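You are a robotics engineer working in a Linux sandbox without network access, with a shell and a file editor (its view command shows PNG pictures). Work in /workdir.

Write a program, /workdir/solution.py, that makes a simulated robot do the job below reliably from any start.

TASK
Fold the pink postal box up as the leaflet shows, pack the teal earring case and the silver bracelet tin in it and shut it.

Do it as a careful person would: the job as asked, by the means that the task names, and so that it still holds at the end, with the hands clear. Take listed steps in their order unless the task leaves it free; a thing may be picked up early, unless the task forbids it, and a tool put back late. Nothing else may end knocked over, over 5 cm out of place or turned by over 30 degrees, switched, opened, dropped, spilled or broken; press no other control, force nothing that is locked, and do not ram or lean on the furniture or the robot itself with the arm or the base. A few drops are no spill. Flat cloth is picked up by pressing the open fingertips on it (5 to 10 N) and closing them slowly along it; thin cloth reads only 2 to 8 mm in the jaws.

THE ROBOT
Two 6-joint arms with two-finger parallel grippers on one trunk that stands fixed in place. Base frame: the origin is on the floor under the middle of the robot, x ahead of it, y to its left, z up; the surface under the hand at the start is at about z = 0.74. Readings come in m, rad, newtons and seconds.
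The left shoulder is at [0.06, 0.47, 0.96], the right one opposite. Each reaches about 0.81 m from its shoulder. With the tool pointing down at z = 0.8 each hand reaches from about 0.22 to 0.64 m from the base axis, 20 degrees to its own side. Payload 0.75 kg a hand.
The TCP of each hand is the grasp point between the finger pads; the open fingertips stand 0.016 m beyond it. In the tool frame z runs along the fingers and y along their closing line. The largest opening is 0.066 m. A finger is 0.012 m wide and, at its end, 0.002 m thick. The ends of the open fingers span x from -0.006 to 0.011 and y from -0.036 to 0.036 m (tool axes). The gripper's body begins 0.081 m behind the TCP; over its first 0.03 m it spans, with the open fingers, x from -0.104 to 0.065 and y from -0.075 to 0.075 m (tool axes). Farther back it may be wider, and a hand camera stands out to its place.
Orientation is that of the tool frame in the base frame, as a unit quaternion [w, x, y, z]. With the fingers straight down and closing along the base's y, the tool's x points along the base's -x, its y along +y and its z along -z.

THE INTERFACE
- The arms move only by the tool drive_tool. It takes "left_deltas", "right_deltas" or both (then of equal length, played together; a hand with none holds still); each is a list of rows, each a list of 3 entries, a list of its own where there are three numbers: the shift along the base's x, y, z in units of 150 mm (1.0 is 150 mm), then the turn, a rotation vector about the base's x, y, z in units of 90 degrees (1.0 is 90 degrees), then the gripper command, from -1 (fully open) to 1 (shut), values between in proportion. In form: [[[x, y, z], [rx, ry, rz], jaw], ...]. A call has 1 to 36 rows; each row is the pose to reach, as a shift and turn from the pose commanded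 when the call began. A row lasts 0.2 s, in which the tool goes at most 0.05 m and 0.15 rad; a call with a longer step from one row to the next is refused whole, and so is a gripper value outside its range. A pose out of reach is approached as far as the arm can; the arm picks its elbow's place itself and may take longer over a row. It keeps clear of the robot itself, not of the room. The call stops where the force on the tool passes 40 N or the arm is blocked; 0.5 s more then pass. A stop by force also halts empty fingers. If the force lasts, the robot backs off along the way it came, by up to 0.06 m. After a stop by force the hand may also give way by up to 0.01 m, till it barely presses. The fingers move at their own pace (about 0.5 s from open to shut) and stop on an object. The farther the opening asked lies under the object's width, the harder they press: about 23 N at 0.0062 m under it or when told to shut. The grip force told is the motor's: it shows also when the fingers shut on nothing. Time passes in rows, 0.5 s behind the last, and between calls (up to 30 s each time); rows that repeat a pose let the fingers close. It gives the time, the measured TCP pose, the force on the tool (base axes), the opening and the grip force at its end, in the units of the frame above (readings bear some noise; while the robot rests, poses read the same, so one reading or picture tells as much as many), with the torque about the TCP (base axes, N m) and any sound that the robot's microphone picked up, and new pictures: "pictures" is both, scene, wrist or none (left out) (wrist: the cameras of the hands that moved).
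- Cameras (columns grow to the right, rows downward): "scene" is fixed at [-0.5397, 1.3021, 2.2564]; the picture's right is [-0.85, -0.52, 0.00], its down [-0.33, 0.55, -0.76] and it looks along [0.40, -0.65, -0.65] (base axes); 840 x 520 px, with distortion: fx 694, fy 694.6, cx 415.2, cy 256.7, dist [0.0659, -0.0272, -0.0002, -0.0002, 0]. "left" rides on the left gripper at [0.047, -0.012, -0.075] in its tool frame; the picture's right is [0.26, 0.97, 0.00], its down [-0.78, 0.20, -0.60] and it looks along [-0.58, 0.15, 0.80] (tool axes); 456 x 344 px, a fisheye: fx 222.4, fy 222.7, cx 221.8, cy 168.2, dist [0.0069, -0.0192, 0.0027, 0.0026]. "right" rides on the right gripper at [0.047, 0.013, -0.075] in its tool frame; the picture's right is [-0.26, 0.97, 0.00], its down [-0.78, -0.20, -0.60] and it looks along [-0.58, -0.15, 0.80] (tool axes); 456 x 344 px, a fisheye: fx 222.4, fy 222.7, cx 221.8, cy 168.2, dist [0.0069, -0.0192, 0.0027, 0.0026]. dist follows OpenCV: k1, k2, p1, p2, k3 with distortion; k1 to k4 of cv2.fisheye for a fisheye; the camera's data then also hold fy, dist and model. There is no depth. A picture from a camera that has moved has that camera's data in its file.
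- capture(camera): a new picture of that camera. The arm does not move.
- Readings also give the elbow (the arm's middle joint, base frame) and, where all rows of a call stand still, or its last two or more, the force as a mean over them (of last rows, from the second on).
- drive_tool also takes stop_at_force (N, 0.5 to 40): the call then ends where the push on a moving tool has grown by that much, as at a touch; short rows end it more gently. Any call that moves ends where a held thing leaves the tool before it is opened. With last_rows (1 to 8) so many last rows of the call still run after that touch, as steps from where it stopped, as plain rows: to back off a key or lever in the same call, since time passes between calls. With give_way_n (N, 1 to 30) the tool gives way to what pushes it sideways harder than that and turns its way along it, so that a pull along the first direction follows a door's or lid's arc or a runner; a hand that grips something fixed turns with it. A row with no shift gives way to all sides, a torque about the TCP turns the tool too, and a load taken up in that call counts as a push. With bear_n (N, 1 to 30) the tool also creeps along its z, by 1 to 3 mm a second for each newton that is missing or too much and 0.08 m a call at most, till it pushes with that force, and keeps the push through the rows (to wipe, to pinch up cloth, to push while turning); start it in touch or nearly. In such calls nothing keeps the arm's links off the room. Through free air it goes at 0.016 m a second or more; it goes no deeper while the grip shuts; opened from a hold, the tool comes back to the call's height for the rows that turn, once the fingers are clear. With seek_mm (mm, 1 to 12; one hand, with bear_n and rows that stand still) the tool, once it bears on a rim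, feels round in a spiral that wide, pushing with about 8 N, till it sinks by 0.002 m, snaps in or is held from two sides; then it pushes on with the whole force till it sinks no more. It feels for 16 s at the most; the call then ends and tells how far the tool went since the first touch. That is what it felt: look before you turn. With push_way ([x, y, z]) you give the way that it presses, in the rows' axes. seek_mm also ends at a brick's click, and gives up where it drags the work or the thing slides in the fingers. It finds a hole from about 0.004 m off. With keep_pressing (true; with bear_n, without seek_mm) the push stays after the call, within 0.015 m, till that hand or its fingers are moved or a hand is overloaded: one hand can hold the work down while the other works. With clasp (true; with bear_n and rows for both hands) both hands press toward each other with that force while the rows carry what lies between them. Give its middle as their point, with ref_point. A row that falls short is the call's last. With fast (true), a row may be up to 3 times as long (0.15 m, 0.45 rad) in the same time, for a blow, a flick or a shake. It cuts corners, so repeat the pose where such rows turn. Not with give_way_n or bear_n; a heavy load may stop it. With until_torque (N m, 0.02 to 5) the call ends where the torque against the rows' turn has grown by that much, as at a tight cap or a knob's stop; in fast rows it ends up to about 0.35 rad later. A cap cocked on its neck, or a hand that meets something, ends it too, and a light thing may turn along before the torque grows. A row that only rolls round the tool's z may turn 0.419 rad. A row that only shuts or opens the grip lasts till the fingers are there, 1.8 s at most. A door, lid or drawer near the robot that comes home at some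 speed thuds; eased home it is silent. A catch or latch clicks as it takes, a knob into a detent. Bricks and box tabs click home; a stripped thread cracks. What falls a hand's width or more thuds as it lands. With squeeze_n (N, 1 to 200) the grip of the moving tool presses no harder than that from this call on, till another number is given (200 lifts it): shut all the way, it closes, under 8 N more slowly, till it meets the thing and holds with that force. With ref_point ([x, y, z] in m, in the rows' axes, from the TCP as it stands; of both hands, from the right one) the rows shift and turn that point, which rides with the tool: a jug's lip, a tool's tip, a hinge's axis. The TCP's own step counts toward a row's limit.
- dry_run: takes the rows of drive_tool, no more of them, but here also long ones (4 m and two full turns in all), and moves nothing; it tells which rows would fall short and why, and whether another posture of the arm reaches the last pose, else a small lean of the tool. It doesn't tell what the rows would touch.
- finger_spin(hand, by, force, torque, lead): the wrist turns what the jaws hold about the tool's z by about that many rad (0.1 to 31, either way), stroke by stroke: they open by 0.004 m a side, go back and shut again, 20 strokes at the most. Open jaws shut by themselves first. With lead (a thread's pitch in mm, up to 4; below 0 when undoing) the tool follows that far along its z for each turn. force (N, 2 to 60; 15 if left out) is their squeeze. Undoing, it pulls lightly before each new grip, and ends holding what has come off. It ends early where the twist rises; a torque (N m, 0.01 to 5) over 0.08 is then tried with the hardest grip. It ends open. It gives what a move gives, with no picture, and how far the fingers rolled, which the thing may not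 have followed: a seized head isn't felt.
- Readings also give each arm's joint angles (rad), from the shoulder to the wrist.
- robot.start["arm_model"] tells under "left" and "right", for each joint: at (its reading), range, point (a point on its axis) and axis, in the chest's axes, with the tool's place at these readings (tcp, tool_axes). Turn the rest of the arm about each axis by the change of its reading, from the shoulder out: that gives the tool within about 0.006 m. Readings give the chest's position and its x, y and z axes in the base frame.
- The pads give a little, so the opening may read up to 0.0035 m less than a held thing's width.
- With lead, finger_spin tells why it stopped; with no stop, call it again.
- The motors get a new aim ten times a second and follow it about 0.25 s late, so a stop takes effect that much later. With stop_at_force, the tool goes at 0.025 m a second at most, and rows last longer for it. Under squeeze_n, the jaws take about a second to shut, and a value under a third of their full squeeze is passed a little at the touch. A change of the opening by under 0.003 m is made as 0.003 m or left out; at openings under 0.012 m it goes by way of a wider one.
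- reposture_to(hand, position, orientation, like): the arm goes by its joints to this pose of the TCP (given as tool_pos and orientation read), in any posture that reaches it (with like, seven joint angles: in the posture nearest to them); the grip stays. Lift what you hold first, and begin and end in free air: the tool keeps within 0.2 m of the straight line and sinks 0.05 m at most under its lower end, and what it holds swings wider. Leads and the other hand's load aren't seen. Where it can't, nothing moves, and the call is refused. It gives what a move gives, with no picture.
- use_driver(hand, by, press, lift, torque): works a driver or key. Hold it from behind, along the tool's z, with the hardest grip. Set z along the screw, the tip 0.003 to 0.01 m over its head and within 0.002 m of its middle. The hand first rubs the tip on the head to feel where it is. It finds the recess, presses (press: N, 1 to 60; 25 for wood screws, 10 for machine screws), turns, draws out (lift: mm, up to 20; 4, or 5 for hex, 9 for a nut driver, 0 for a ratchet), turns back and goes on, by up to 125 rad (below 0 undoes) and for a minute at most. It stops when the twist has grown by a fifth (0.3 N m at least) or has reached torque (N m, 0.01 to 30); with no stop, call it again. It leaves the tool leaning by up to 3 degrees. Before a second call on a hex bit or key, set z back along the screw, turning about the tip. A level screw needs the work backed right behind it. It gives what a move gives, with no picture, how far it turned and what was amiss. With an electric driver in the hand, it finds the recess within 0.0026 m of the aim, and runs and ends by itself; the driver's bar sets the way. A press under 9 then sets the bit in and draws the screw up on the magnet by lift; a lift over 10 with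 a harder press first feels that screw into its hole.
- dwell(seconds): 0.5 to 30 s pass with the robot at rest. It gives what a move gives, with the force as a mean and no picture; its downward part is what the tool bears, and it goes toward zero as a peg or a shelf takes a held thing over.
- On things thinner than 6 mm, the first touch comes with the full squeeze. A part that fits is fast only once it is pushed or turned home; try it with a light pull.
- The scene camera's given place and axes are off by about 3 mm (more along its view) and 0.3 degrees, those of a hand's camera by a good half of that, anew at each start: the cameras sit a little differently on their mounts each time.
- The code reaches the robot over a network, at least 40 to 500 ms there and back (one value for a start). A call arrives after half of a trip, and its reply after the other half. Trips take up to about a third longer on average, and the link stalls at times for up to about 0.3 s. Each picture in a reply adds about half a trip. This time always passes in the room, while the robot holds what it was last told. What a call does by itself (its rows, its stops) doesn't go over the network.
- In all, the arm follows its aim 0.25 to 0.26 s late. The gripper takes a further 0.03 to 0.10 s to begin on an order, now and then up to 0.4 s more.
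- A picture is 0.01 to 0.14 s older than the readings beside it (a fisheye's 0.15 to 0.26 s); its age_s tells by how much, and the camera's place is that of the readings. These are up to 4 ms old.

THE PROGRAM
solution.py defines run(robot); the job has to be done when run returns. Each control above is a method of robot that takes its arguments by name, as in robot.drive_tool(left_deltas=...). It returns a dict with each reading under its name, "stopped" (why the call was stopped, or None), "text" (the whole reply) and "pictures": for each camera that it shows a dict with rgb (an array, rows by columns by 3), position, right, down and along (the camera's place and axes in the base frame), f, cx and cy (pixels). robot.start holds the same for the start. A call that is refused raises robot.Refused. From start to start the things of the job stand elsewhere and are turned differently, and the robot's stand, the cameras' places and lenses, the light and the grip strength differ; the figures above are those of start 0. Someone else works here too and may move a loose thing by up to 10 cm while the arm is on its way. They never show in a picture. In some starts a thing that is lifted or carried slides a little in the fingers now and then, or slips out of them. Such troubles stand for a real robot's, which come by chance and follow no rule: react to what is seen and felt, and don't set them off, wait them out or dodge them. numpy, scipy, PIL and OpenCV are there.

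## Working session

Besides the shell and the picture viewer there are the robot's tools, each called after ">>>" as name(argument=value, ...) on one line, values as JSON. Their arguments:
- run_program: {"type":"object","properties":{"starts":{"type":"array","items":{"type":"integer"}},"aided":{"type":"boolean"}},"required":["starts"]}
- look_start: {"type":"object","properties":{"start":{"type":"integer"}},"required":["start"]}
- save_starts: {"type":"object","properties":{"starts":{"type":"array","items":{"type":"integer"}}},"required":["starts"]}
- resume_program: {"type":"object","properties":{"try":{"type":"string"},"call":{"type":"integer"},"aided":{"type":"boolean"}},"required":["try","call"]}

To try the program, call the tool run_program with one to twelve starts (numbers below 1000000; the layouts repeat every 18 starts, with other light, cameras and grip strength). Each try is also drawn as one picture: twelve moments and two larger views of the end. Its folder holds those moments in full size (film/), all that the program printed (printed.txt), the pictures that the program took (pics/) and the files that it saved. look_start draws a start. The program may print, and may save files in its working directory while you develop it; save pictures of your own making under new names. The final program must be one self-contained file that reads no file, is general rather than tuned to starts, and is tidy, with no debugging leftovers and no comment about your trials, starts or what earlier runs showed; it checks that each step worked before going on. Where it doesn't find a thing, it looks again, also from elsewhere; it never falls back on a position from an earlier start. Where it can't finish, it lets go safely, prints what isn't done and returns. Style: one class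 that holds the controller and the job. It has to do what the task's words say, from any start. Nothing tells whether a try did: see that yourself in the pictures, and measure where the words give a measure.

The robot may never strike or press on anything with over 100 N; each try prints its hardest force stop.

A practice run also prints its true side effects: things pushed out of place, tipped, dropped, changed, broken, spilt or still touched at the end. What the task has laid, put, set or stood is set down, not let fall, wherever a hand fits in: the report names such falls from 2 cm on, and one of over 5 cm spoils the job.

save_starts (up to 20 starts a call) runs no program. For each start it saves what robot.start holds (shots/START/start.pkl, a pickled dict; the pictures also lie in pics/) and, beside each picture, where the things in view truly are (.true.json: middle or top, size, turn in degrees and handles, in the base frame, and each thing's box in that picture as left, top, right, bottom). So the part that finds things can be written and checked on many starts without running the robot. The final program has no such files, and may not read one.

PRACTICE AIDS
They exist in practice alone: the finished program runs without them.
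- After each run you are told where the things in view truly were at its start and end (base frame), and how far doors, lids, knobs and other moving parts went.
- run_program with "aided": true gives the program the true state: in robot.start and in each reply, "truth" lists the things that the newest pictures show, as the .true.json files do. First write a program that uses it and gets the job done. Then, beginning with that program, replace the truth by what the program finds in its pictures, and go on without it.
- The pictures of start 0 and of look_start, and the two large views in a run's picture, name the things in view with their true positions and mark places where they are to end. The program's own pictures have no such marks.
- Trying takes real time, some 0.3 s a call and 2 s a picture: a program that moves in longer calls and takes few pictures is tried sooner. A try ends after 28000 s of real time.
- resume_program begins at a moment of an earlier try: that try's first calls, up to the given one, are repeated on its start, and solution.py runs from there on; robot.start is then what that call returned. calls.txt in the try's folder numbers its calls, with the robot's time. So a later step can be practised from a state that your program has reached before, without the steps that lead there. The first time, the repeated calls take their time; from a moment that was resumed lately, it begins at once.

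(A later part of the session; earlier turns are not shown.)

```bash
cd /workdir; cat runs/054_start3/detail.txt | cut -c1-160
```

```text
  sight l 0.97 65
  sight r 0.87 40
  sight l 0.94 149
  sight r 0.91 156
  sight l 0.91 123
  sight r 0.89 102
  sight l 0.83 58
  sight r 0.89 76
calib #6 rms 0.41 box 4,1,0,0.2 l -0.3,-0.2,0.4,0.4,1.8,0.2 r -0.2,-0.3,0.2,0.6,1.1,-0.3
pad 0.370,-0.400 0.65 leaflet 0.585,-0.133,-93 0.64
  sight l 0.89 152
  sight l 0.87 158
  sight l 0.93 127
  sight l 0.87 136
  sight l 0.92 140
  sight l 0.96 159
  sight l 0.93 136
  sight r 0.82 128
  sight r 0.87 101
  sight r 0.90 131
  sight r 0.90 120
  sight r 0.96 131
  sight r 0.90 131
  sight r 0.93 147
  sight l 0.87 159
still [[2.139 0.288]] lllllllrrrrrrr
calib #22 rms 0.55 box 6,0,0,0.3 l -0.4,0.1,0.1,0.5,2.3,0.4 r -0.0,-0.2,0.0,0.7,1.1,-0.4
pad 0.375,-0.395 0.65 leaflet 0.585,-0.133,-93 0.63
== raising a side #22 t=102 real=34
plan right 4.7 at 0.38,0.05,160
  stroke -40,17,-45,1 hold 55,0 z 0.0,0.2,-1.0
  look #23 l sh 0.98 n 47 err 7,0,0,0.6 
  look #26 r sh 0.82 n 83 err 6,-0,1,0.5 
  look #36 r sh 0.81 n 88 err 3,1,1,0.2 s-=15(12)
  inspect #48  sh 0.93 n 404 err 6,0,0,0.4 s-=80(81) eF-=-2(-2) eB-=-2(-2)
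== raising a side #48 t=162 real=62
plan left 2.4 at 0.38,0.05,157
  stroke 40,3,30,-1 hold 58,-29 z -0.3,-0.5,-0.8
  look #49 r sh 0.95 n 98 err 5,1,-0,0.0 
  look #54 l sh 0.72 n 71 err 6,0,1,0.2 
  inspect #67  sh 0.94 n 432 err 5,0,0,0.4 s-=86(86) eF-=-13(-13) eB-=-13(-13)
== raising a side #67 t=219 real=85
plan left 2.8 at 0.38,0.05,157
  stroke 0,10,-45,1 hold -30,31 z 0.4,-0.4,-0.8
  look #68 r sh 0.91 n 70 err 6,1,-1,0.1 
  look #72 l sh 0.77 n 64 err 6,0,0,0.2 
  look #82 l sh 0.83 n 48 err 7,2,1,0.2 s+=17(14)
  inspect #94  sh 0.88 n 414 err 6,0,0,0.2 s+=84(85) eF+=-13(-13) eB+=-12(-13)
== turning an ear in #94 t=288 real=114
plan right 1.1 at 0.37,0.05,157
  stroke 0,0,8,-1 hold -50,-30 z -0.1,0.2,-1.0
  look #95 l sh 0.90 n 83 err 7,1,0,0.5 
  look #99 r sh 0.77 n 71 err 6,-0,-0,0.3 
  inspect #115  sh 0.90 n 450 err 7,1,0,0.2 eB+=84(84)
== turning an ear in #115 t=352 real=143
plan left 0.6 at 0.37,0.05,157
  stroke 0,0,8,1 hold 1,30 z 0.3,-0.2,-0.9
  look #117 r sh 0.87 n 120 err 6,0,-0,0.2 
  look #122 l sh 0.72 n 51 err 5,1,-0,0.6 
  inspect #136  sh 0.88 n 498 err 5,1,0,0.2 eF+=72(71)
== turning an ear in #136 t=414 real=171
plan right 0.7 at 0.37,0.05,157
  stroke 0,0,8,-1 hold 52,-38 z -0.1,-0.2,-1.0
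  look #138 l sh 0.90 n 113 err 5,1,0,0.8 
  look #142 r sh 0.85 n 79 err 5,1,0,0.6 
  inspect #158  sh 0.92 n 531 err 5,2,0,0.5 eB-=85(84)
== turning an ear in #158 t=482 real=201
slide #158 left 0.0 by -0.00,-0.00,24
  look #161 l sh 0.94 n 150 err 7,-0,0,0.4 
  inspect #170  sh 0.83 n 441 err 5,-2,0,0.3 
plan left 0.1 at 0.37,0.05,182
  stroke 0,0,8,-1 hold 54,-1 z -0.0,-0.2,-1.0
  look #171 r sh 0.92 n 124 err 5,-3,-1,0.1 
  look #175 l sh 0.84 n 116 err 6,-4,0,0.5 
  inspect #190  sh 0.90 n 497 err 5,-1,0,0.3 eF-=72(71)
== creasing the inner wall #190 t=576 real=237
plan left 1.6 at 0.37,0.05,182
  stroke 8,10,-15,1 hold 20,34 z 0.3,-0.6,-0.7
  look #191 r sh 0.84 n 163 err 6,-2,0,0.3 
  look #195 l sh 0.67 n 76 err 8,-2,1,-0.0 
  look #205 l sh 0.73 n 50 err 6,-2,0,0.4 top=13(10)
  inspect #218  sh 0.85 n 524 err 6,0,0,0.5 top=71(89)! inner=27(7)!
== raising the front wall #218 t=645 real=265
plan left 0.2 at 0.37,0.05,182
  stroke 0,0,0,1 hold 8,20 z 0.1,-0.4,-0.9
  look #219 r sh 0.77 n 133 err 5,-1,-0,0.5 
  look #222 l sh 0.90 n 43 err 5,-2,-0,0.2 
  inspect #232  sh 0.85 n 506 err 5,-1,0,0.6 front=45(44) top=17(42)! inner=26(-1)!
== locking the inner wall #232 t=679 real=281
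plan left 2.5 at 0.37,0.05,182
  stroke -15,0,-15,1 hold 20,34 z 0.1,-0.7,-0.7
  look #234 r sh 0.90 n 175 err 5,-1,1,0.4 
  look #237 l sh 0.61 n 114 err 7,0,-1,0.2 
   >> 247 stops so far: 1, the hardest at 40 N
   >> 247 stopped in row 3 (left hand): the force on the tool passed its limit at 40 N (the readings are from after the stop); the commanded pose is now the mea
RECOVER 247 stopped in row 3 (left hand): the force on the tool passed its limit at 40 N (the readings are from after the stop); the commanded pose is now the m
   >> 248 stops so far: 1, the hardest at 40 N
   >> 249 stops so far: 1, the hardest at 40 N
   >> 250 stops so far: 1, the hardest at 40 N
   >> 251 stops so far: 1, the hardest at 40 N
   >> 252 stops so far: 1, the hardest at 40 N
   >> 253 stops so far: 1, the hardest at 40 N
   >> 254 stops so far: 1, the hardest at 40 N
   >> 255 stops so far: 1, the hardest at 40 N
  inspect #257  sh 0.90 n 471 err 5,-2,0,0.4 front=52(53) top=59(59) inner=19(18) eB+=85(79)! eF-=76(78)
== locking the inner wall #257 t=740 real=306
plan left 2.2 at 0.36,0.05,180
  stroke -15,0,-15,1 hold 21,19 z 0.1,-0.8,-0.6
   >> 258 stops so far: 1, the hardest at 40 N
  look #258 r sh 0.78 n 203 err 5,-2,-1,0.3 
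   >> 259 stops so far: 1, the hardest at 40 N
   >> 260 stops so far: 1, the hardest at 40 N
   >> 261 stops so far: 1, the hardest at 40 N
  look #261 l sh 0.63 n 42 err 6,-1,-1,0.2 
   >> 262 stops so far: 1, the hardest at 40 N
   >> 263 stops so far: 1, the hardest at 40 N
   >> 264 stops so far: 1, the hardest at 40 N
   >> 265 stops so far: 1, the hardest at 40 N
   >> 266 stops so far: 1, the hardest at 40 N
   >> 267 stops so far: 1, the hardest at 40 N
   >> 268 stops so far: 1, the hardest at 40 N
   >> 269 stops so far: 1, the hardest at 40 N
   >> 270 stops so far: 1, the hardest at 40 N
   >> 271 stops so far: 2, the hardest at 40 N
   >> 271 stopped in row 3 (left hand): the force on the tool passed its limit at 40 N (the readings are from after the stop); the commanded pose is now the mea
RECOVER 271 stopped in row 3 (left hand): the force on the tool passed its limit at 40 N (the readings are from after the stop); the commanded pose is now the m
   >> 272 stops so far: 2, the hardest at 40 N
   >> 273 stops so far: 2, the hardest at 40 N
   >> 274 stops so far: 2, the hardest at 40 N
   >> 275 stops so far: 2, the hardest at 40 N
   >> 276 stops so far: 2, the hardest at 40 N
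   >> 277 stops so far: 2, the hardest at 40 N
  inspect #279  sh 0.85 n 452 err 6,0,0,0.6 front=53(52) top=47(59)! inner=33(20)! eF+=77(81)! eB+=81(77) eF-=79(81)
== locking the inner wall #279 t=792 real=329
plan left 1.7 at 0.36,0.04,179
  stroke -15,0,-15,1 hold 1,29 z 0.1,-0.8,-0.6
   >> 280 stops so far: 2, the hardest at 40 N
  look #280 r sh 0.74 n 217 err 5,-0,0,0.1 
   >> 281 stops so far: 2, the hardest at 40 N
   >> 282 stops so far: 2, the hardest at 40 N
   >> 283 stops so far: 2, the hardest at 40 N
  look #283 l sh 0.74 n 84 err 7,-2,-1,0.3 
   >> 284 stops so far: 2, the hardest at 40 N
   >> 285 stops so far: 2, the hardest at 40 N
   >> 286 stops so far: 2, the hardest at 40 N
   >> 287 stops so far: 2, the hardest at 40 N
   >> 288 stops so far: 2, the hardest at 40 N
   >> 289 stops so far: 2, the hardest at 40 N
   >> 290 stops so far: 2, the hardest at 40 N
   >> 291 stops so far: 2, the hardest at 40 N
   >> 292 stops so far: 2, the hardest at 40 N
   >> 293 stops so far: 3, the hardest at 40 N
   >> 293 stopped in row 3 (left hand): the force on the tool passed its limit at 40 N (the readings are from after the stop); the commanded pose is now the mea
RECOVER 293 stopped in row 3 (left hand): the force on the tool passed its limit at 40 N (the readings are from after the stop); the commanded pose is now the m
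   >> 294 stops so far: 3, the hardest at 40 N
   >> 295 stops so far: 3, the hardest at 40 N
   >> 296 stops so far: 3, the hardest at 40 N
   >> 297 stops so far: 3, the hardest at 40 N
   >> 298 stops so far: 3, the hardest at 40 N
   >> 299 stops so far: 3, the hardest at 40 N
   >> 300 stops so far: 3, the hardest at 40 N
  inspect #302  sh 0.82 n 462 err 6,-1,0,0.3 front=53(53) top=29(59)! inner=62(32)! eF+=77(83)! eB+=81(77) eF-=79(83) eB-=87(84)
== locking the inner wall #302 t=844 real=353
plan left 3.0 at 0.37,0.04,180
  stroke -15,0,-15,1 hold 23,30 z 0.4,-0.7,-0.6
   >> 303 stops so far: 3, the hardest at 40 N
  look #303 r sh 0.77 n 215 err 5,0,-0,0.2 
   >> 304 stops so far: 3, the hardest at 40 N
   >> 305 stops so far: 3, the hardest at 40 N
   >> 306 stops so far: 3, the hardest at 40 N
   >> 307 stops so far: 3, the hardest at 40 N
  look #307 l sh 0.76 n 101 err 7,-2,-1,0.2 
   >> 308 stops so far: 3, the hardest at 40 N
   >> 309 stops so far: 3, the hardest at 40 N
   >> 310 stops so far: 3, the hardest at 40 N
   >> 311 stops so far: 3, the hardest at 40 N
   >> 312 stops so far: 3, the hardest at 40 N
   >> 313 stops so far: 3, the hardest at 40 N
   >> 314 stops so far: 3, the hardest at 40 N
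   >> 315 stops so far: 3, the hardest at 40 N
   >> 316 stops so far: 3, the hardest at 40 N
   >> 317 stops so far: 3, the hardest at 40 N
   >> 318 stops so far: 3, the hardest at 40 N
   >> 319 stops so far: 3, the hardest at 40 N
   >> 320 stops so far: 3, the hardest at 40 N
   >> 321 stops so far: 3, the hardest at 40 N
   >> 322 stops so far: 3, the hardest at 40 N
   >> 323 stops so far: 3, the hardest at 40 N
   >> 324 heard: click, click
   >> 324 stops so far: 3, the hardest at 40 N
   >> 325 stops so far: 3, the hardest at 40 N
   >> 326 stops so far: 3, the hardest at 40 N
   >> 327 stops so far: 3, the hardest at 40 N
   >> 328 stops so far: 3, the hardest at 40 N
   >> 329 stops so far: 3, the hardest at 40 N
   >> 330 stops so far: 3, the hardest at 40 N
   >> 331 stops so far: 3, the hardest at 40 N
   >> 332 stops so far: 3, the hardest at 40 N
  inspect #334  sh 0.84 n 489 err 6,-1,0,0.3 front=89(90) top=107(84)! inner=73(95)! eF+=92(90)
== raising a wing #334 t=913 real=383
plan right 0.6 at 0.37,0.04,179
  stroke -20,10,-15,1 hold 50,141 z 0.1,0.6,-0.8
   >> 335 stops so far: 3, the hardest at 40 N
   >> 336 stops so far: 3, the hardest at 40 N
  look #336 l sh 0.83 n 72 err 7,-2,0,0.4 
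   >> 337 stops so far: 3, the hardest at 40 N
   >> 338 stops so far: 3, the hardest at 40 N
   >> 339 stops so far: 3, the hardest at 40 N
   >> 340 stops so far: 3, the hardest at 40 N
   >> 341 stops so far: 3, the hardest at 40 N
  look #341 r sh 0.68 n 47 err 6,-3,1,0.1 
   >> 342 stops so far: 3, the hardest at 40 N
   >> 343 stops so far: 3, the hardest at 40 N
   >> 344 stops so far: 3, the hardest at 40 N
   >> 345 stops so far: 3, the hardest at 40 N
   >> 346 stops so far: 3, the hardest at 40 N
   >> 347 stops so far: 3, the hardest at 40 N
   >> 348 stops so far: 3, the hardest at 40 N
   >> 349 stops so far: 3, the hardest at 40 N
   >> 350 stops so far: 3, the hardest at 40 N
   >> 351 stops so far: 3, the hardest at 40 N
   >> 352 stops so far: 3, the hardest at 40 N
   >> 353 stops so far: 3, the hardest at 40 N
   >> 354 stops so far: 3, the hardest at 40 N
  look #355 r sh 0.72 n 44 err 6,-4,0,0.3 w-=12(12)
   >> 356 stops so far: 3, the hardest at 40 N
   >> 357 stops so far: 3, the hardest at 40 N
   >> 358 stops so far: 3, the hardest at 40 N
   >> 359 stops so far: 3, the hardest at 40 N
   >> 360 stops so far: 3, the hardest at 40 N
   >> 361 stops so far: 3, the hardest at 40 N
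   >> 362 stops so far: 3, the hardest at 40 N
   >> 363 stops so far: 3, the hardest at 40 N
   >> 364 stops so far: 3, the hardest at 40 N
   >> 365 stops so far: 3, the hardest at 40 N
   >> 366 stops so far: 3, the hardest at 40 N
   >> 367 stops so far: 3, the hardest at 40 N
   >> 368 stops so far: 3, the hardest at 40 N
   >> 369 stops so far: 3, the hardest at 40 N
  look #370 r sh 0.77 n 46 err 7,-3,0,0.6 w-=19(22)
   >> 371 stops so far: 3, the hardest at 40 N
   >> 372 stops so far: 3, the hardest at 40 N
   >> 373 stops so far: 3, the hardest at 40 N
   >> 374 stops so far: 3, the hardest at 40 N
   >> 375 stops so far: 3, the hardest at 40 N
   >> 376 stops so far: 3, the hardest at 40 N
   >> 377 stops so far: 3, the hardest at 40 N
   >> 378 stops so far: 3, the hardest at 40 N
   >> 379 stops so far: 3, the hardest at 40 N
   >> 380 stops so far: 3, the hardest at 40 N
  inspect #382  sh 0.85 n 503 err 7,-0,0,0.2 top=106(84)! inner=73(95)! eF+=92(90) eF-=93(90) w-=95(96)
== raising a wing #382 t=1010 real=425
slide #382 left 0.0 by -0.02,0.06,36
   >> 383 stops so far: 3, the hardest at 40 N
   >> 384 stops so far: 3, the hardest at 40 N
  look #384 l sh 0.87 n 155 err 6,-1,1,0.5 
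   >> 385 stops so far: 3, the hardest at 40 N
   >> 386 stops so far: 3, the hardest at 40 N
   >> 387 stops so far: 3, the hardest at 40 N
   >> 388 stops so far: 3, the hardest at 40 N
   >> 389 stops so far: 3, the hardest at 40 N
   >> 390 stops so far: 3, the hardest at 40 N
   >> 391 stops so far: 3, the hardest at 40 N
  inspect #393  sh 0.79 n 489 err 4,-4,0,0.4 top=106(84)! inner=74(95)! eF+=92(90) eF-=93(90)
plan right 0.7 at 0.36,0.10,208
  stroke 20,10,30,1 hold -19,140 z 0.1,0.4,-0.9
   >> 394 stops so far: 3, the hardest at 40 N
   >> 395 stops so far: 3, the hardest at 40 N
  look #395 l sh 0.82 n 115 err 6,-4,0,0.3 
   >> 396 stops so far: 3, the hardest at 40 N
   >> 397 stops so far: 3, the hardest at 40 N
   >> 398 stops so far: 3, the hardest at 40 N
  look #398 r sh 0.72 n 156 err 3,-5,0,-0.2 
   >> 399 stops so far: 3, the hardest at 40 N
   >> 400 stops so far: 3, the hardest at 40 N
   >> 401 stops so far: 3, the hardest at 40 N
   >> 402 stops so far: 3, the hardest at 40 N
   >> 403 stops so far: 3, the hardest at 40 N
   >> 404 stops so far: 3, the hardest at 40 N
   >> 405 stops so far: 3, the hardest at 40 N
   >> 406 stops so far: 3, the hardest at 40 N
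   >> 407 stops so far: 3, the hardest at 40 N
   >> 408 stops so far: 3, the hardest at 40 N
  look #409 r sh 0.75 n 182 err 3,-3,1,-0.7 w+=9(12)
   >> 410 stops so far: 3, the hardest at 40 N
   >> 411 stops so far: 3, the hardest at 40 N
   >> 412 stops so far: 3, the hardest at 40 N
   >> 413 stops so far: 3, the hardest at 40 N
   >> 414 stops so far: 3, the hardest at 40 N
   >> 415 stops so far: 3, the hardest at 40 N
   >> 416 stops so far: 3, the hardest at 40 N
   >> 417 stops so far: 3, the hardest at 40 N
   >> 418 stops so far: 3, the hardest at 40 N
  look #419 r sh 0.83 n 195 err 3,-3,-0,-0.4 w+=19(18)
   >> 420 stops so far: 3, the hardest at 40 N
   >> 421 stops so far: 3, the hardest at 40 N
   >> 422 stops so far: 3, the hardest at 40 N
   >> 423 stops so far: 3, the hardest at 40 N
   >> 424 stops so far: 3, the hardest at 40 N
   >> 425 stops so far: 3, the hardest at 40 N
   >> 426 stops so far: 3, the hardest at 40 N
   >> 427 stops so far: 3, the hardest at 40 N
   >> 428 stops so far: 3, the hardest at 40 N
   >> 429 stops so far: 3, the hardest at 40 N
  inspect #431  sh 0.85 n 494 err 4,-3,0,0.2 top=107(84)! inner=74(95)! w+=95(95)
== raising the flap #431 t=1126 real=472
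slide #431 left 0.0 by -0.04,-0.00,0
   >> 432 stops so far: 3, the hardest at 40 N
   >> 433 stops so far: 3, the hardest at 40 N
  look #433 l sh 0.81 n 84 err 3,-4,-1,-0.2 
   >> 434 stops so far: 3, the hardest at 40 N
   >> 435 stops so far: 3, the hardest at 40 N
   >> 436 stops so far: 3, the hardest at 40 N
   >> 437 stops so far: 3, the hardest at 40 N
   >> 438 stops so far: 3, the hardest at 40 N
   >> 439 stops so far: 3, the hardest at 40 N
  inspect #441  sh 0.83 n 487 err 4,-4,0,0.5 top=106(84)! inner=74(95)! eF-=92(90)
slide #441 left 0.0 by -0.00,-0.06,-12
   >> 442 stops so far: 3, the hardest at 40 N
   >> 443 stops so far: 3, the hardest at 40 N
  look #443 l sh 0.78 n 87 err 2,-3,-1,-0.3 
   >> 444 stops so far: 3, the hardest at 40 N
   >> 445 stops so far: 3, the hardest at 40 N
   >> 446 stops so far: 3, the hardest at 40 N
   >> 447 stops so far: 3, the hardest at 40 N
   >> 448 stops so far: 3, the hardest at 40 N
   >> 449 stops so far: 3, the hardest at 40 N
   >> 450 stops so far: 3, the hardest at 40 N
  inspect #452  sh 0.90 n 591 err 5,-2,0,0.2 top=106(84)! inner=74(95)! eF-=92(90)
plan right 2.4 at 0.32,0.04,196
  stroke 30,10,15,-1 hold 0,136 z -0.4,0.4,-0.8
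   >> 453 stops so far: 3, the hardest at 40 N
   >> 454 stops so far: 3, the hardest at 40 N
  look #454 l sh 0.78 n 93 err 5,-5,-0,0.3 
   >> 455 stops so far: 3, the hardest at 40 N
   >> 456 stops so far: 3, the hardest at 40 N
   >> 457 stops so far: 3, the hardest at 40 N
   >> 458 stops so far: 3, the hardest at 40 N
  look #458 r sh 0.92 n 72 err 6,-3,-1,0.3 
   >> 459 stops so far: 3, the hardest at 40 N
   >> 460 stops so far: 3, the hardest at 40 N
   >> 461 stops so far: 3, the hardest at 40 N
   >> 462 stops so far: 3, the hardest at 40 N
   >> 463 stops so far: 3, the hardest at 40 N
   >> 464 stops so far: 3, the hardest at 40 N
   >> 465 stops so far: 3, the hardest at 40 N
   >> 466 stops so far: 3, the hardest at 40 N
   >> 467 stops so far: 3, the hardest at 40 N
   >> 468 stops so far: 3, the hardest at 40 N
   >> 469 stops so far: 3, the hardest at 40 N
   >> 470 stops so far: 3, the hardest at 40 N
  look #471 r sh 0.94 n 32 err 4,-3,-0,0.1 flap=13(16)
   >> 472 stops so far: 3, the hardest at 40 N
   >> 473 stops so far: 3, the hardest at 40 N
   >> 474 stops so far: 3, the hardest at 40 N
   >> 475 stops so far: 3, the hardest at 40 N
   >> 476 stops so far: 3, the hardest at 40 N
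   >> 477 stops so far: 3, the hardest at 40 N
   >> 478 stops so far: 3, the hardest at 40 N
   >> 479 stops so far: 3, the hardest at 40 N
  inspect #481  sh 0.91 n 608 err 5,-3,0,0.3 top=106(84)! inner=74(95)! flap=53(52) eF-=93(90)
== raising the back wall #481 t=1250 real=521
plan right 0.3 at 0.32,0.05,196
  stroke -20,0,0,-1 hold 9,12 z 0.2,0.3,-0.9
   >> 482 stops so far: 3, the hardest at 40 N
  look #482 l sh 0.82 n 204 err 4,-4,-1,0.1 
   >> 483 stops so far: 3, the hardest at 40 N
   >> 484 stops so far: 3, the hardest at 40 N
   >> 485 stops so far: 3, the hardest at 40 N
   >> 486 stops so far: 3, the hardest at 40 N
  look #486 r sh 0.79 n 120 err 7,-3,-1,0.4 
   >> 487 stops so far: 3, the hardest at 40 N
   >> 488 stops so far: 3, the hardest at 40 N
   >> 489 stops so far: 3, the hardest at 40 N
   >> 490 stops so far: 3, the hardest at 40 N
   >> 491 stops so far: 3, the hardest at 40 N
   >> 492 stops so far: 3, the hardest at 40 N
   >> 493 stops so far: 3, the hardest at 40 N
   >> 494 stops so far: 3, the hardest at 40 N
   >> 495 stops so far: 3, the hardest at 40 N
   >> 496 stops so far: 3, the hardest at 40 N
  inspect #498  sh 0.75 n 567 err 4,-3,0,0.1 top=106(82)! inner=75(98)! back=37(26)! lid=0(18)! flap=48(41)!
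END 498 t 1289.8 real 539
```

```bash
cd /workdir; ls; wc -l src/*.py dev/*.py; cat src/a_head.py
```

```text
bak
dev
pics
runs
shots
snaps
solution.py
src
start0
   211 src/a_head.py
   183 src/a_view.py
    31 src/a_wmatch.py
   195 src/b_arm.py
   181 src/c_plan.py
   335 src/d_fold.py
   206 src/e_look.py
    51 src/f_job.py
  1125 dev/_all.py
    18 dev/a1.py
    34 dev/a2.py
    11 dev/a3.py
    11 dev/a4.py
    17 dev/a5.py
    12 dev/a6.py
    12 dev/a7.py
    14 dev/a8.py
    24 dev/base0.py
   272 dev/core.py
    99 dev/dev2.py
   104 dev/devbase.py
    22 dev/e1.py
    28 dev/e2.py
    36 dev/f1.py
    45 dev/f2.py
    15 dev/f3.py
    29 dev/f4.py
    41 dev/fit0.py
    18 dev/kin.py
    22 dev/off.py
    15 dev/ov.py
    31 dev/p1.py
    18 dev/s1.py
    26 dev/s2.py
    27 dev/s3.py
    17 dev/t1.py
     6 dev/t2.py
    14 dev/t3.py
     4 dev/t4.py
    12 dev/trace.py
    44 dev/util.py
    38 dev/viz.py
  3654 total
"""Fold the pink postal box, pack the earring case and the bracelet tin, and shut it.

Box frame: origin under the middle of the floor, x along the long side, y toward the lid, z up.
"""
import re
from collections import namedtuple
from functools import partial
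from itertools import product

import cv2
import numpy as np
from scipy.optimize import least_squares
from scipy.spatial import ConvexHull
from scipy.spatial.transform import Rotation

MM = 1e-3
EX, EY, EZ = np.eye(3)
TABLE = .74
CARD = 2.9 * MM
LEAFLET, LEAFLET_LEAN = (.42, .297), np.radians(27)
PAD = (.1, .18, .008)

HANDS = ('left', 'right')
OTHER = {'left': 'right', 'right': 'left'}
SIDE = {'left': -1, 'right': 1}
JOINTS = [0, 1, 3, 4, 5, 6]
UPPER, BEND, FORE, HAND = .3059, .1959, .3001, .1997
TIP, OPEN = .016, .066
STIFF = np.array([100, 265, 227, 35, 45, 20.])       # N m / rad
BAND = np.array([4.5, 13, 9.3, 3, 3, 4.5]) * 1e-3    # rad that friction lets a joint trail
PARK = np.array([.2, -.37, 1.88, 0, 1.63, .2])
CALIB_DOUBT = np.r_[[.02] * 3, [.04] * 3, .02, .02, [.002] * 3, [.005] * 3, [.0012] * 3, [.003] * 3]
DOWN = np.diag([-1., 1, -1])

# The hand as balls: x, y, z, radius (mm, tool frame) and the finger that each rides on.
BALLS = np.array(
    [(x, s * y, z, r, s) for s in (1, -1) for x, y, z, r in (
        (4.5, 2, 10, 4), (0, 4, -3, 5), (9, 4, -3, 5), (-6, 9, -20, 8), (13, 9, -20, 8),
        (-12, 13, -38, 10), (17, 13, -38, 10), (-16, 15, -57, 12), (19, 15, -57, 12))]
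    + [(x, y, -94, 21, 0) for x in (-17, 9) for y in (-56, -28, 0, 28, 56)]
    + [(53, 0, -85, 21, 0), (-85, 0, -120, 33, 0), (-48, 0, -128, 20, 0),
       (-3, 0, -132, 38, 0), (0, 0, -168, 38, 0), (0, 0, -200, 44, 0)], float) * [MM, MM, MM, MM, 1]

# Corners of a finger (tool frame, y from its pad).
FINGER = np.array([(x, y, z) for z, xs, thick in ((16, (-1, 10), 2), (-57, (-22, 24), 25), (-75, (-22, 24), 40))
                   for x in xs for y in (0, thick)]) * MM

# Panels of the blank (mm): parent, a point of the crease, the way out from it, and the outline.
PANELS = {
    'floor': (None, (0, -61.5), (0, 1), [(-86.5, -61.5), (86.5, -61.5), (86.5, 61.5), (-86.5, 61.5)]),
    'front': ('floor', (0, -61.5), (0, -1), [(86.5, -61.5), (-86.5, -61.5), (-86.5, -119.4), (86.5, -119.4)]),
    'top': ('front', (0, -119.4), (0, -1), [(83.5, -119.4), (-83.5, -119.4), (-83.5, -126.3), (83.5, -126.3)]),
    'inner': ('top', (0, -126.3), (0, -1), [(83.5, -126.3), (-83.5, -126.3), (-82, -182.5), (82, -182.5)]),
    'back': ('floor', (0, 61.5), (0, 1), [(-86.5, 61.5), (86.5, 61.5), (86.5, 119.5), (-86.5, 119.5)]),
    'lid': ('back', (0, 119.5), (0, 1), [(-82.3, 119.5), (82.3, 119.5), (82.3, 232.8), (-82.3, 232.8)]),
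    'flap': ('lid', (0, 232.8), (0, 1), [(-78, 232.8), (78, 232.8), (66, 283), (-66, 283)]),
    **{name + mark: (parent + mark * (parent == 'side'), (s * x, y), (s * u, v), [(s * a, b) for a, b in outline][::s])
       for s, mark in ((1, '+'), (-1, '-')) for name, parent, (x, y), (u, v), outline in (
           ('side', 'floor', (86.5, 0), (1, 0), [(86.5, -58.2), (144.5, -58.2), (144.5, 58.2), (86.5, 58.2)]),
           ('front ear', 'side', (116, -58.2), (0, -1), [(143, -58.2), (89, -58.2), (89, -117), (134, -117), (143, -103)]),
           ('back ear', 'side', (116, 58.2), (0, 1), [(89, 58.2), (143, 58.2), (143, 103), (134, 117), (89, 117)]),
           ('wing', 'lid', (82.3, 176.5), (1, 0),
            [(82.3, 125), (86, 126), (100, 134), (115, 151), (126, 174), (131, 195), (131, 210), (82.3, 229)]))}}
FLOOR_BACK = [(x, y, (y - 25) ** 2 / 400) for x in (-20, 0, 20) for y in (15, 25, 35)]


Fit = namedtuple('Fit', 'box angles cameras score share count info')
Task = namedtuple('Task', 'paths costs widths picks')
Plan = namedtuple('Plan', 'cost hand path other')


class Stuck(Exception):
    """The job cannot go on."""


def unit(v):
    return np.asarray(v, float) / np.linalg.norm(v, axis=-1, keepdims=True)


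def rot(v):
    v = np.asarray(v, float)
    return cv2.Rodrigues(v)[0] if v.ndim == 1 else Rotation.from_rotvec(v).as_matrix()


def turn(axis, degrees):
    return rot(np.multiply.outer(np.radians(degrees), axis))


def pose(p=(0, 0, 0), R=np.eye(3)):
    T = np.zeros(np.broadcast_shapes(np.shape(p)[:-1], np.shape(R)[:-2]) + (4, 4))
    T[..., :3, :3], T[..., :3, 3], T[..., 3, 3] = R, p, 1
    return T


def inv(T):
    return pose(-T[:3, :3].T @ T[:3, 3], T[:3, :3].T)


def apply(T, P):
    return np.asarray(P) @ np.swapaxes(T[..., :3, :3], -1, -2) + (T[:3, 3] if T.ndim == 2 else T[..., None, :3, 3])


def nudge(x):
    return pose(x[:3], rot(x[3:]))


def gap(A, B):
    return np.r_[A[:3, 3] - B[:3, 3], Rotation.from_matrix(A[:3, :3] @ B[:3, :3].T).as_rotvec()]


def shifted(T, d):
    return pose(T[:3, 3] + d[:3], rot(d[3:]) @ T[:3, :3])


def raised(T, height):
    return pose(T[..., :3, 3] + EZ * height, T[..., :3, :3])


def heading(T):
    return np.arctan2(T[1, 0], T[0, 0])


def slid(T, steps=np.zeros(3)):
    """The pose laid flat on the table and moved by steps of x, y and yaw."""
    return pose(steps * [1, 1, 0] + [*T[:2, 3], TABLE], rot((steps[..., 2:] + heading(T)) * EZ))


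def by_tip(P, R, y=0.):
    """Tool pose that has the lower corner of the fingertip at tool y on the point P."""
    x = (4.5 - 5.5 * np.tanh(8 * R[..., 2, 0])) * MM
    return pose(P - R[..., 0] * x[..., None] - R[..., 1] * np.asarray(y)[..., None] - R[..., 2] * TIP, R)


def crease(name):
    """Frame of a panel in the flat blank: x out from its crease, y along it."""
    _, point, out, _ = PANELS[name]
    u = np.r_[out, 0.]
    return pose(np.r_[np.array(point) * MM, CARD / 2], np.column_stack([u, np.cross(EZ, u), EZ]))


NAMES = list(PANELS)
CREASES = {name: crease(name) for name in PANELS}
OUTLINES = {name: apply(inv(CREASES[name]), np.c_[np.array(p[3]) * MM, np.zeros(len(p[3]))])[:, :2]
            for name, p in PANELS.items()}
LINKS = {name: inv(CREASES[p[0]]) @ CREASES[name] for name, p in PANELS.items() if p[0]}


def panel_frames(angles):
    """Frames of all panels in the box frame, for fold angles in degrees."""
    frames = {'floor': CREASES['floor']}
    for name, link in LINKS.items():
        frames[name] = frames[PANELS[name][0]] @ link @ pose(R=rot(-EY * np.radians(angles.get(name, 0))))
    return frames


def box_distance(P, low, high):
    """Signed distance from points to a block that is square to the axes."""
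    d = np.maximum(low - P, P - high)
    return np.sqrt((np.maximum(d, 0) ** 2).sum(-1)) + np.minimum(d.max(-1), 0)


def hand_balls(T, width):
    return apply(T, BALLS[:, :3] + np.multiply.outer(np.asarray(width) / 2, BALLS[:, 4:] * EY))


def card_clearance(P, r, angles):
    """Least distance of balls (box frame) from the table and the panels that stand up."""
    d = P[..., 2] - CARD
    for name, frame in panel_frames(angles).items():
        if frame[2, 2] < .999 or frame[2, 3] > CARD:
            low, high = np.r_[OUTLINES[name].min(0), -CARD / 2], np.r_[OUTLINES[name].max(0), CARD / 2]
            d = np.minimum(d, box_distance(apply(inv(frame), P), low, high))
    return (d - r).min(-1)


def apart(A, ra, B, rb):
    """Least distances between each of the sets of balls A and each of B."""
    flat, ra, out = np.float32(B).reshape(-1, 3), np.float32(ra)[:, None], []
    for a in np.float32(A):
        d2 = (a * a).sum(1)[:, None] + (flat * flat).sum(1) - 2 * a @ flat.T
        out.append(((np.sqrt(np.maximum(d2, 0)) - ra).min(0).reshape(len(B), -1) - rb).min(1))
    return np.array(out)


class Stroke:
    """The family of hand poses that work across one crease; 'pick' narrows it down to one."""

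    def __init__(self, frame, stations, ramps, leans=range(-45, 46, 15)):
        self.frame, self.pick, self.offset, self.ramp = frame, slice(None), np.zeros(2), 0.
        self.grid = np.array(list(product(stations, ramps, leans, (1, -1))), float)
        station, ramp, lean, _ = self.grid.T
        self.costs = ((ramp - ramps[0]) / 12) ** 2 + (lean / 45) ** 2 + ((station - np.mean(stations)) / 80) ** 2

    @property
    def y(self):
        return self.grid[self.pick, 3] * OPEN / 2

    def at(self, out, up, ramp=None, width=OPEN / MM, push=(0, 0), finger=1, station=0., depth=0.):
        """Way with the tip of the outer (1) or inner (-1) finger at a place, in mm from the crease."""
        place, own, lean, flip = self.grid[self.pick].T
        R = turn(EY, own + (self.ramp if ramp is None else ramp)) @ turn(EZ, -90 * flip) @ DOWN @ turn(EY, -lean * flip)
        P = np.stack(np.broadcast_arrays(out + self.offset[0], place + station, up + self.offset[1]), -1) + depth * R[..., 2]
        T = self.frame @ by_tip(P * MM, R, finger * flip * width * MM / 2)
        return T, width * MM, self.frame[:3, :3] @ (push[0], 0, push[1])

    def arc(self, angle, radius, inward=0., along=0., lower=0.):
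        """Way on a circle round the crease, with a push toward the crease and along the circle."""
        c, s = np.cos(np.radians(angle)), np.sin(np.radians(angle))
        return self.at(radius * c, radius * s - lower, push=(-inward * c - along * s, -inward * s + along * c))
```

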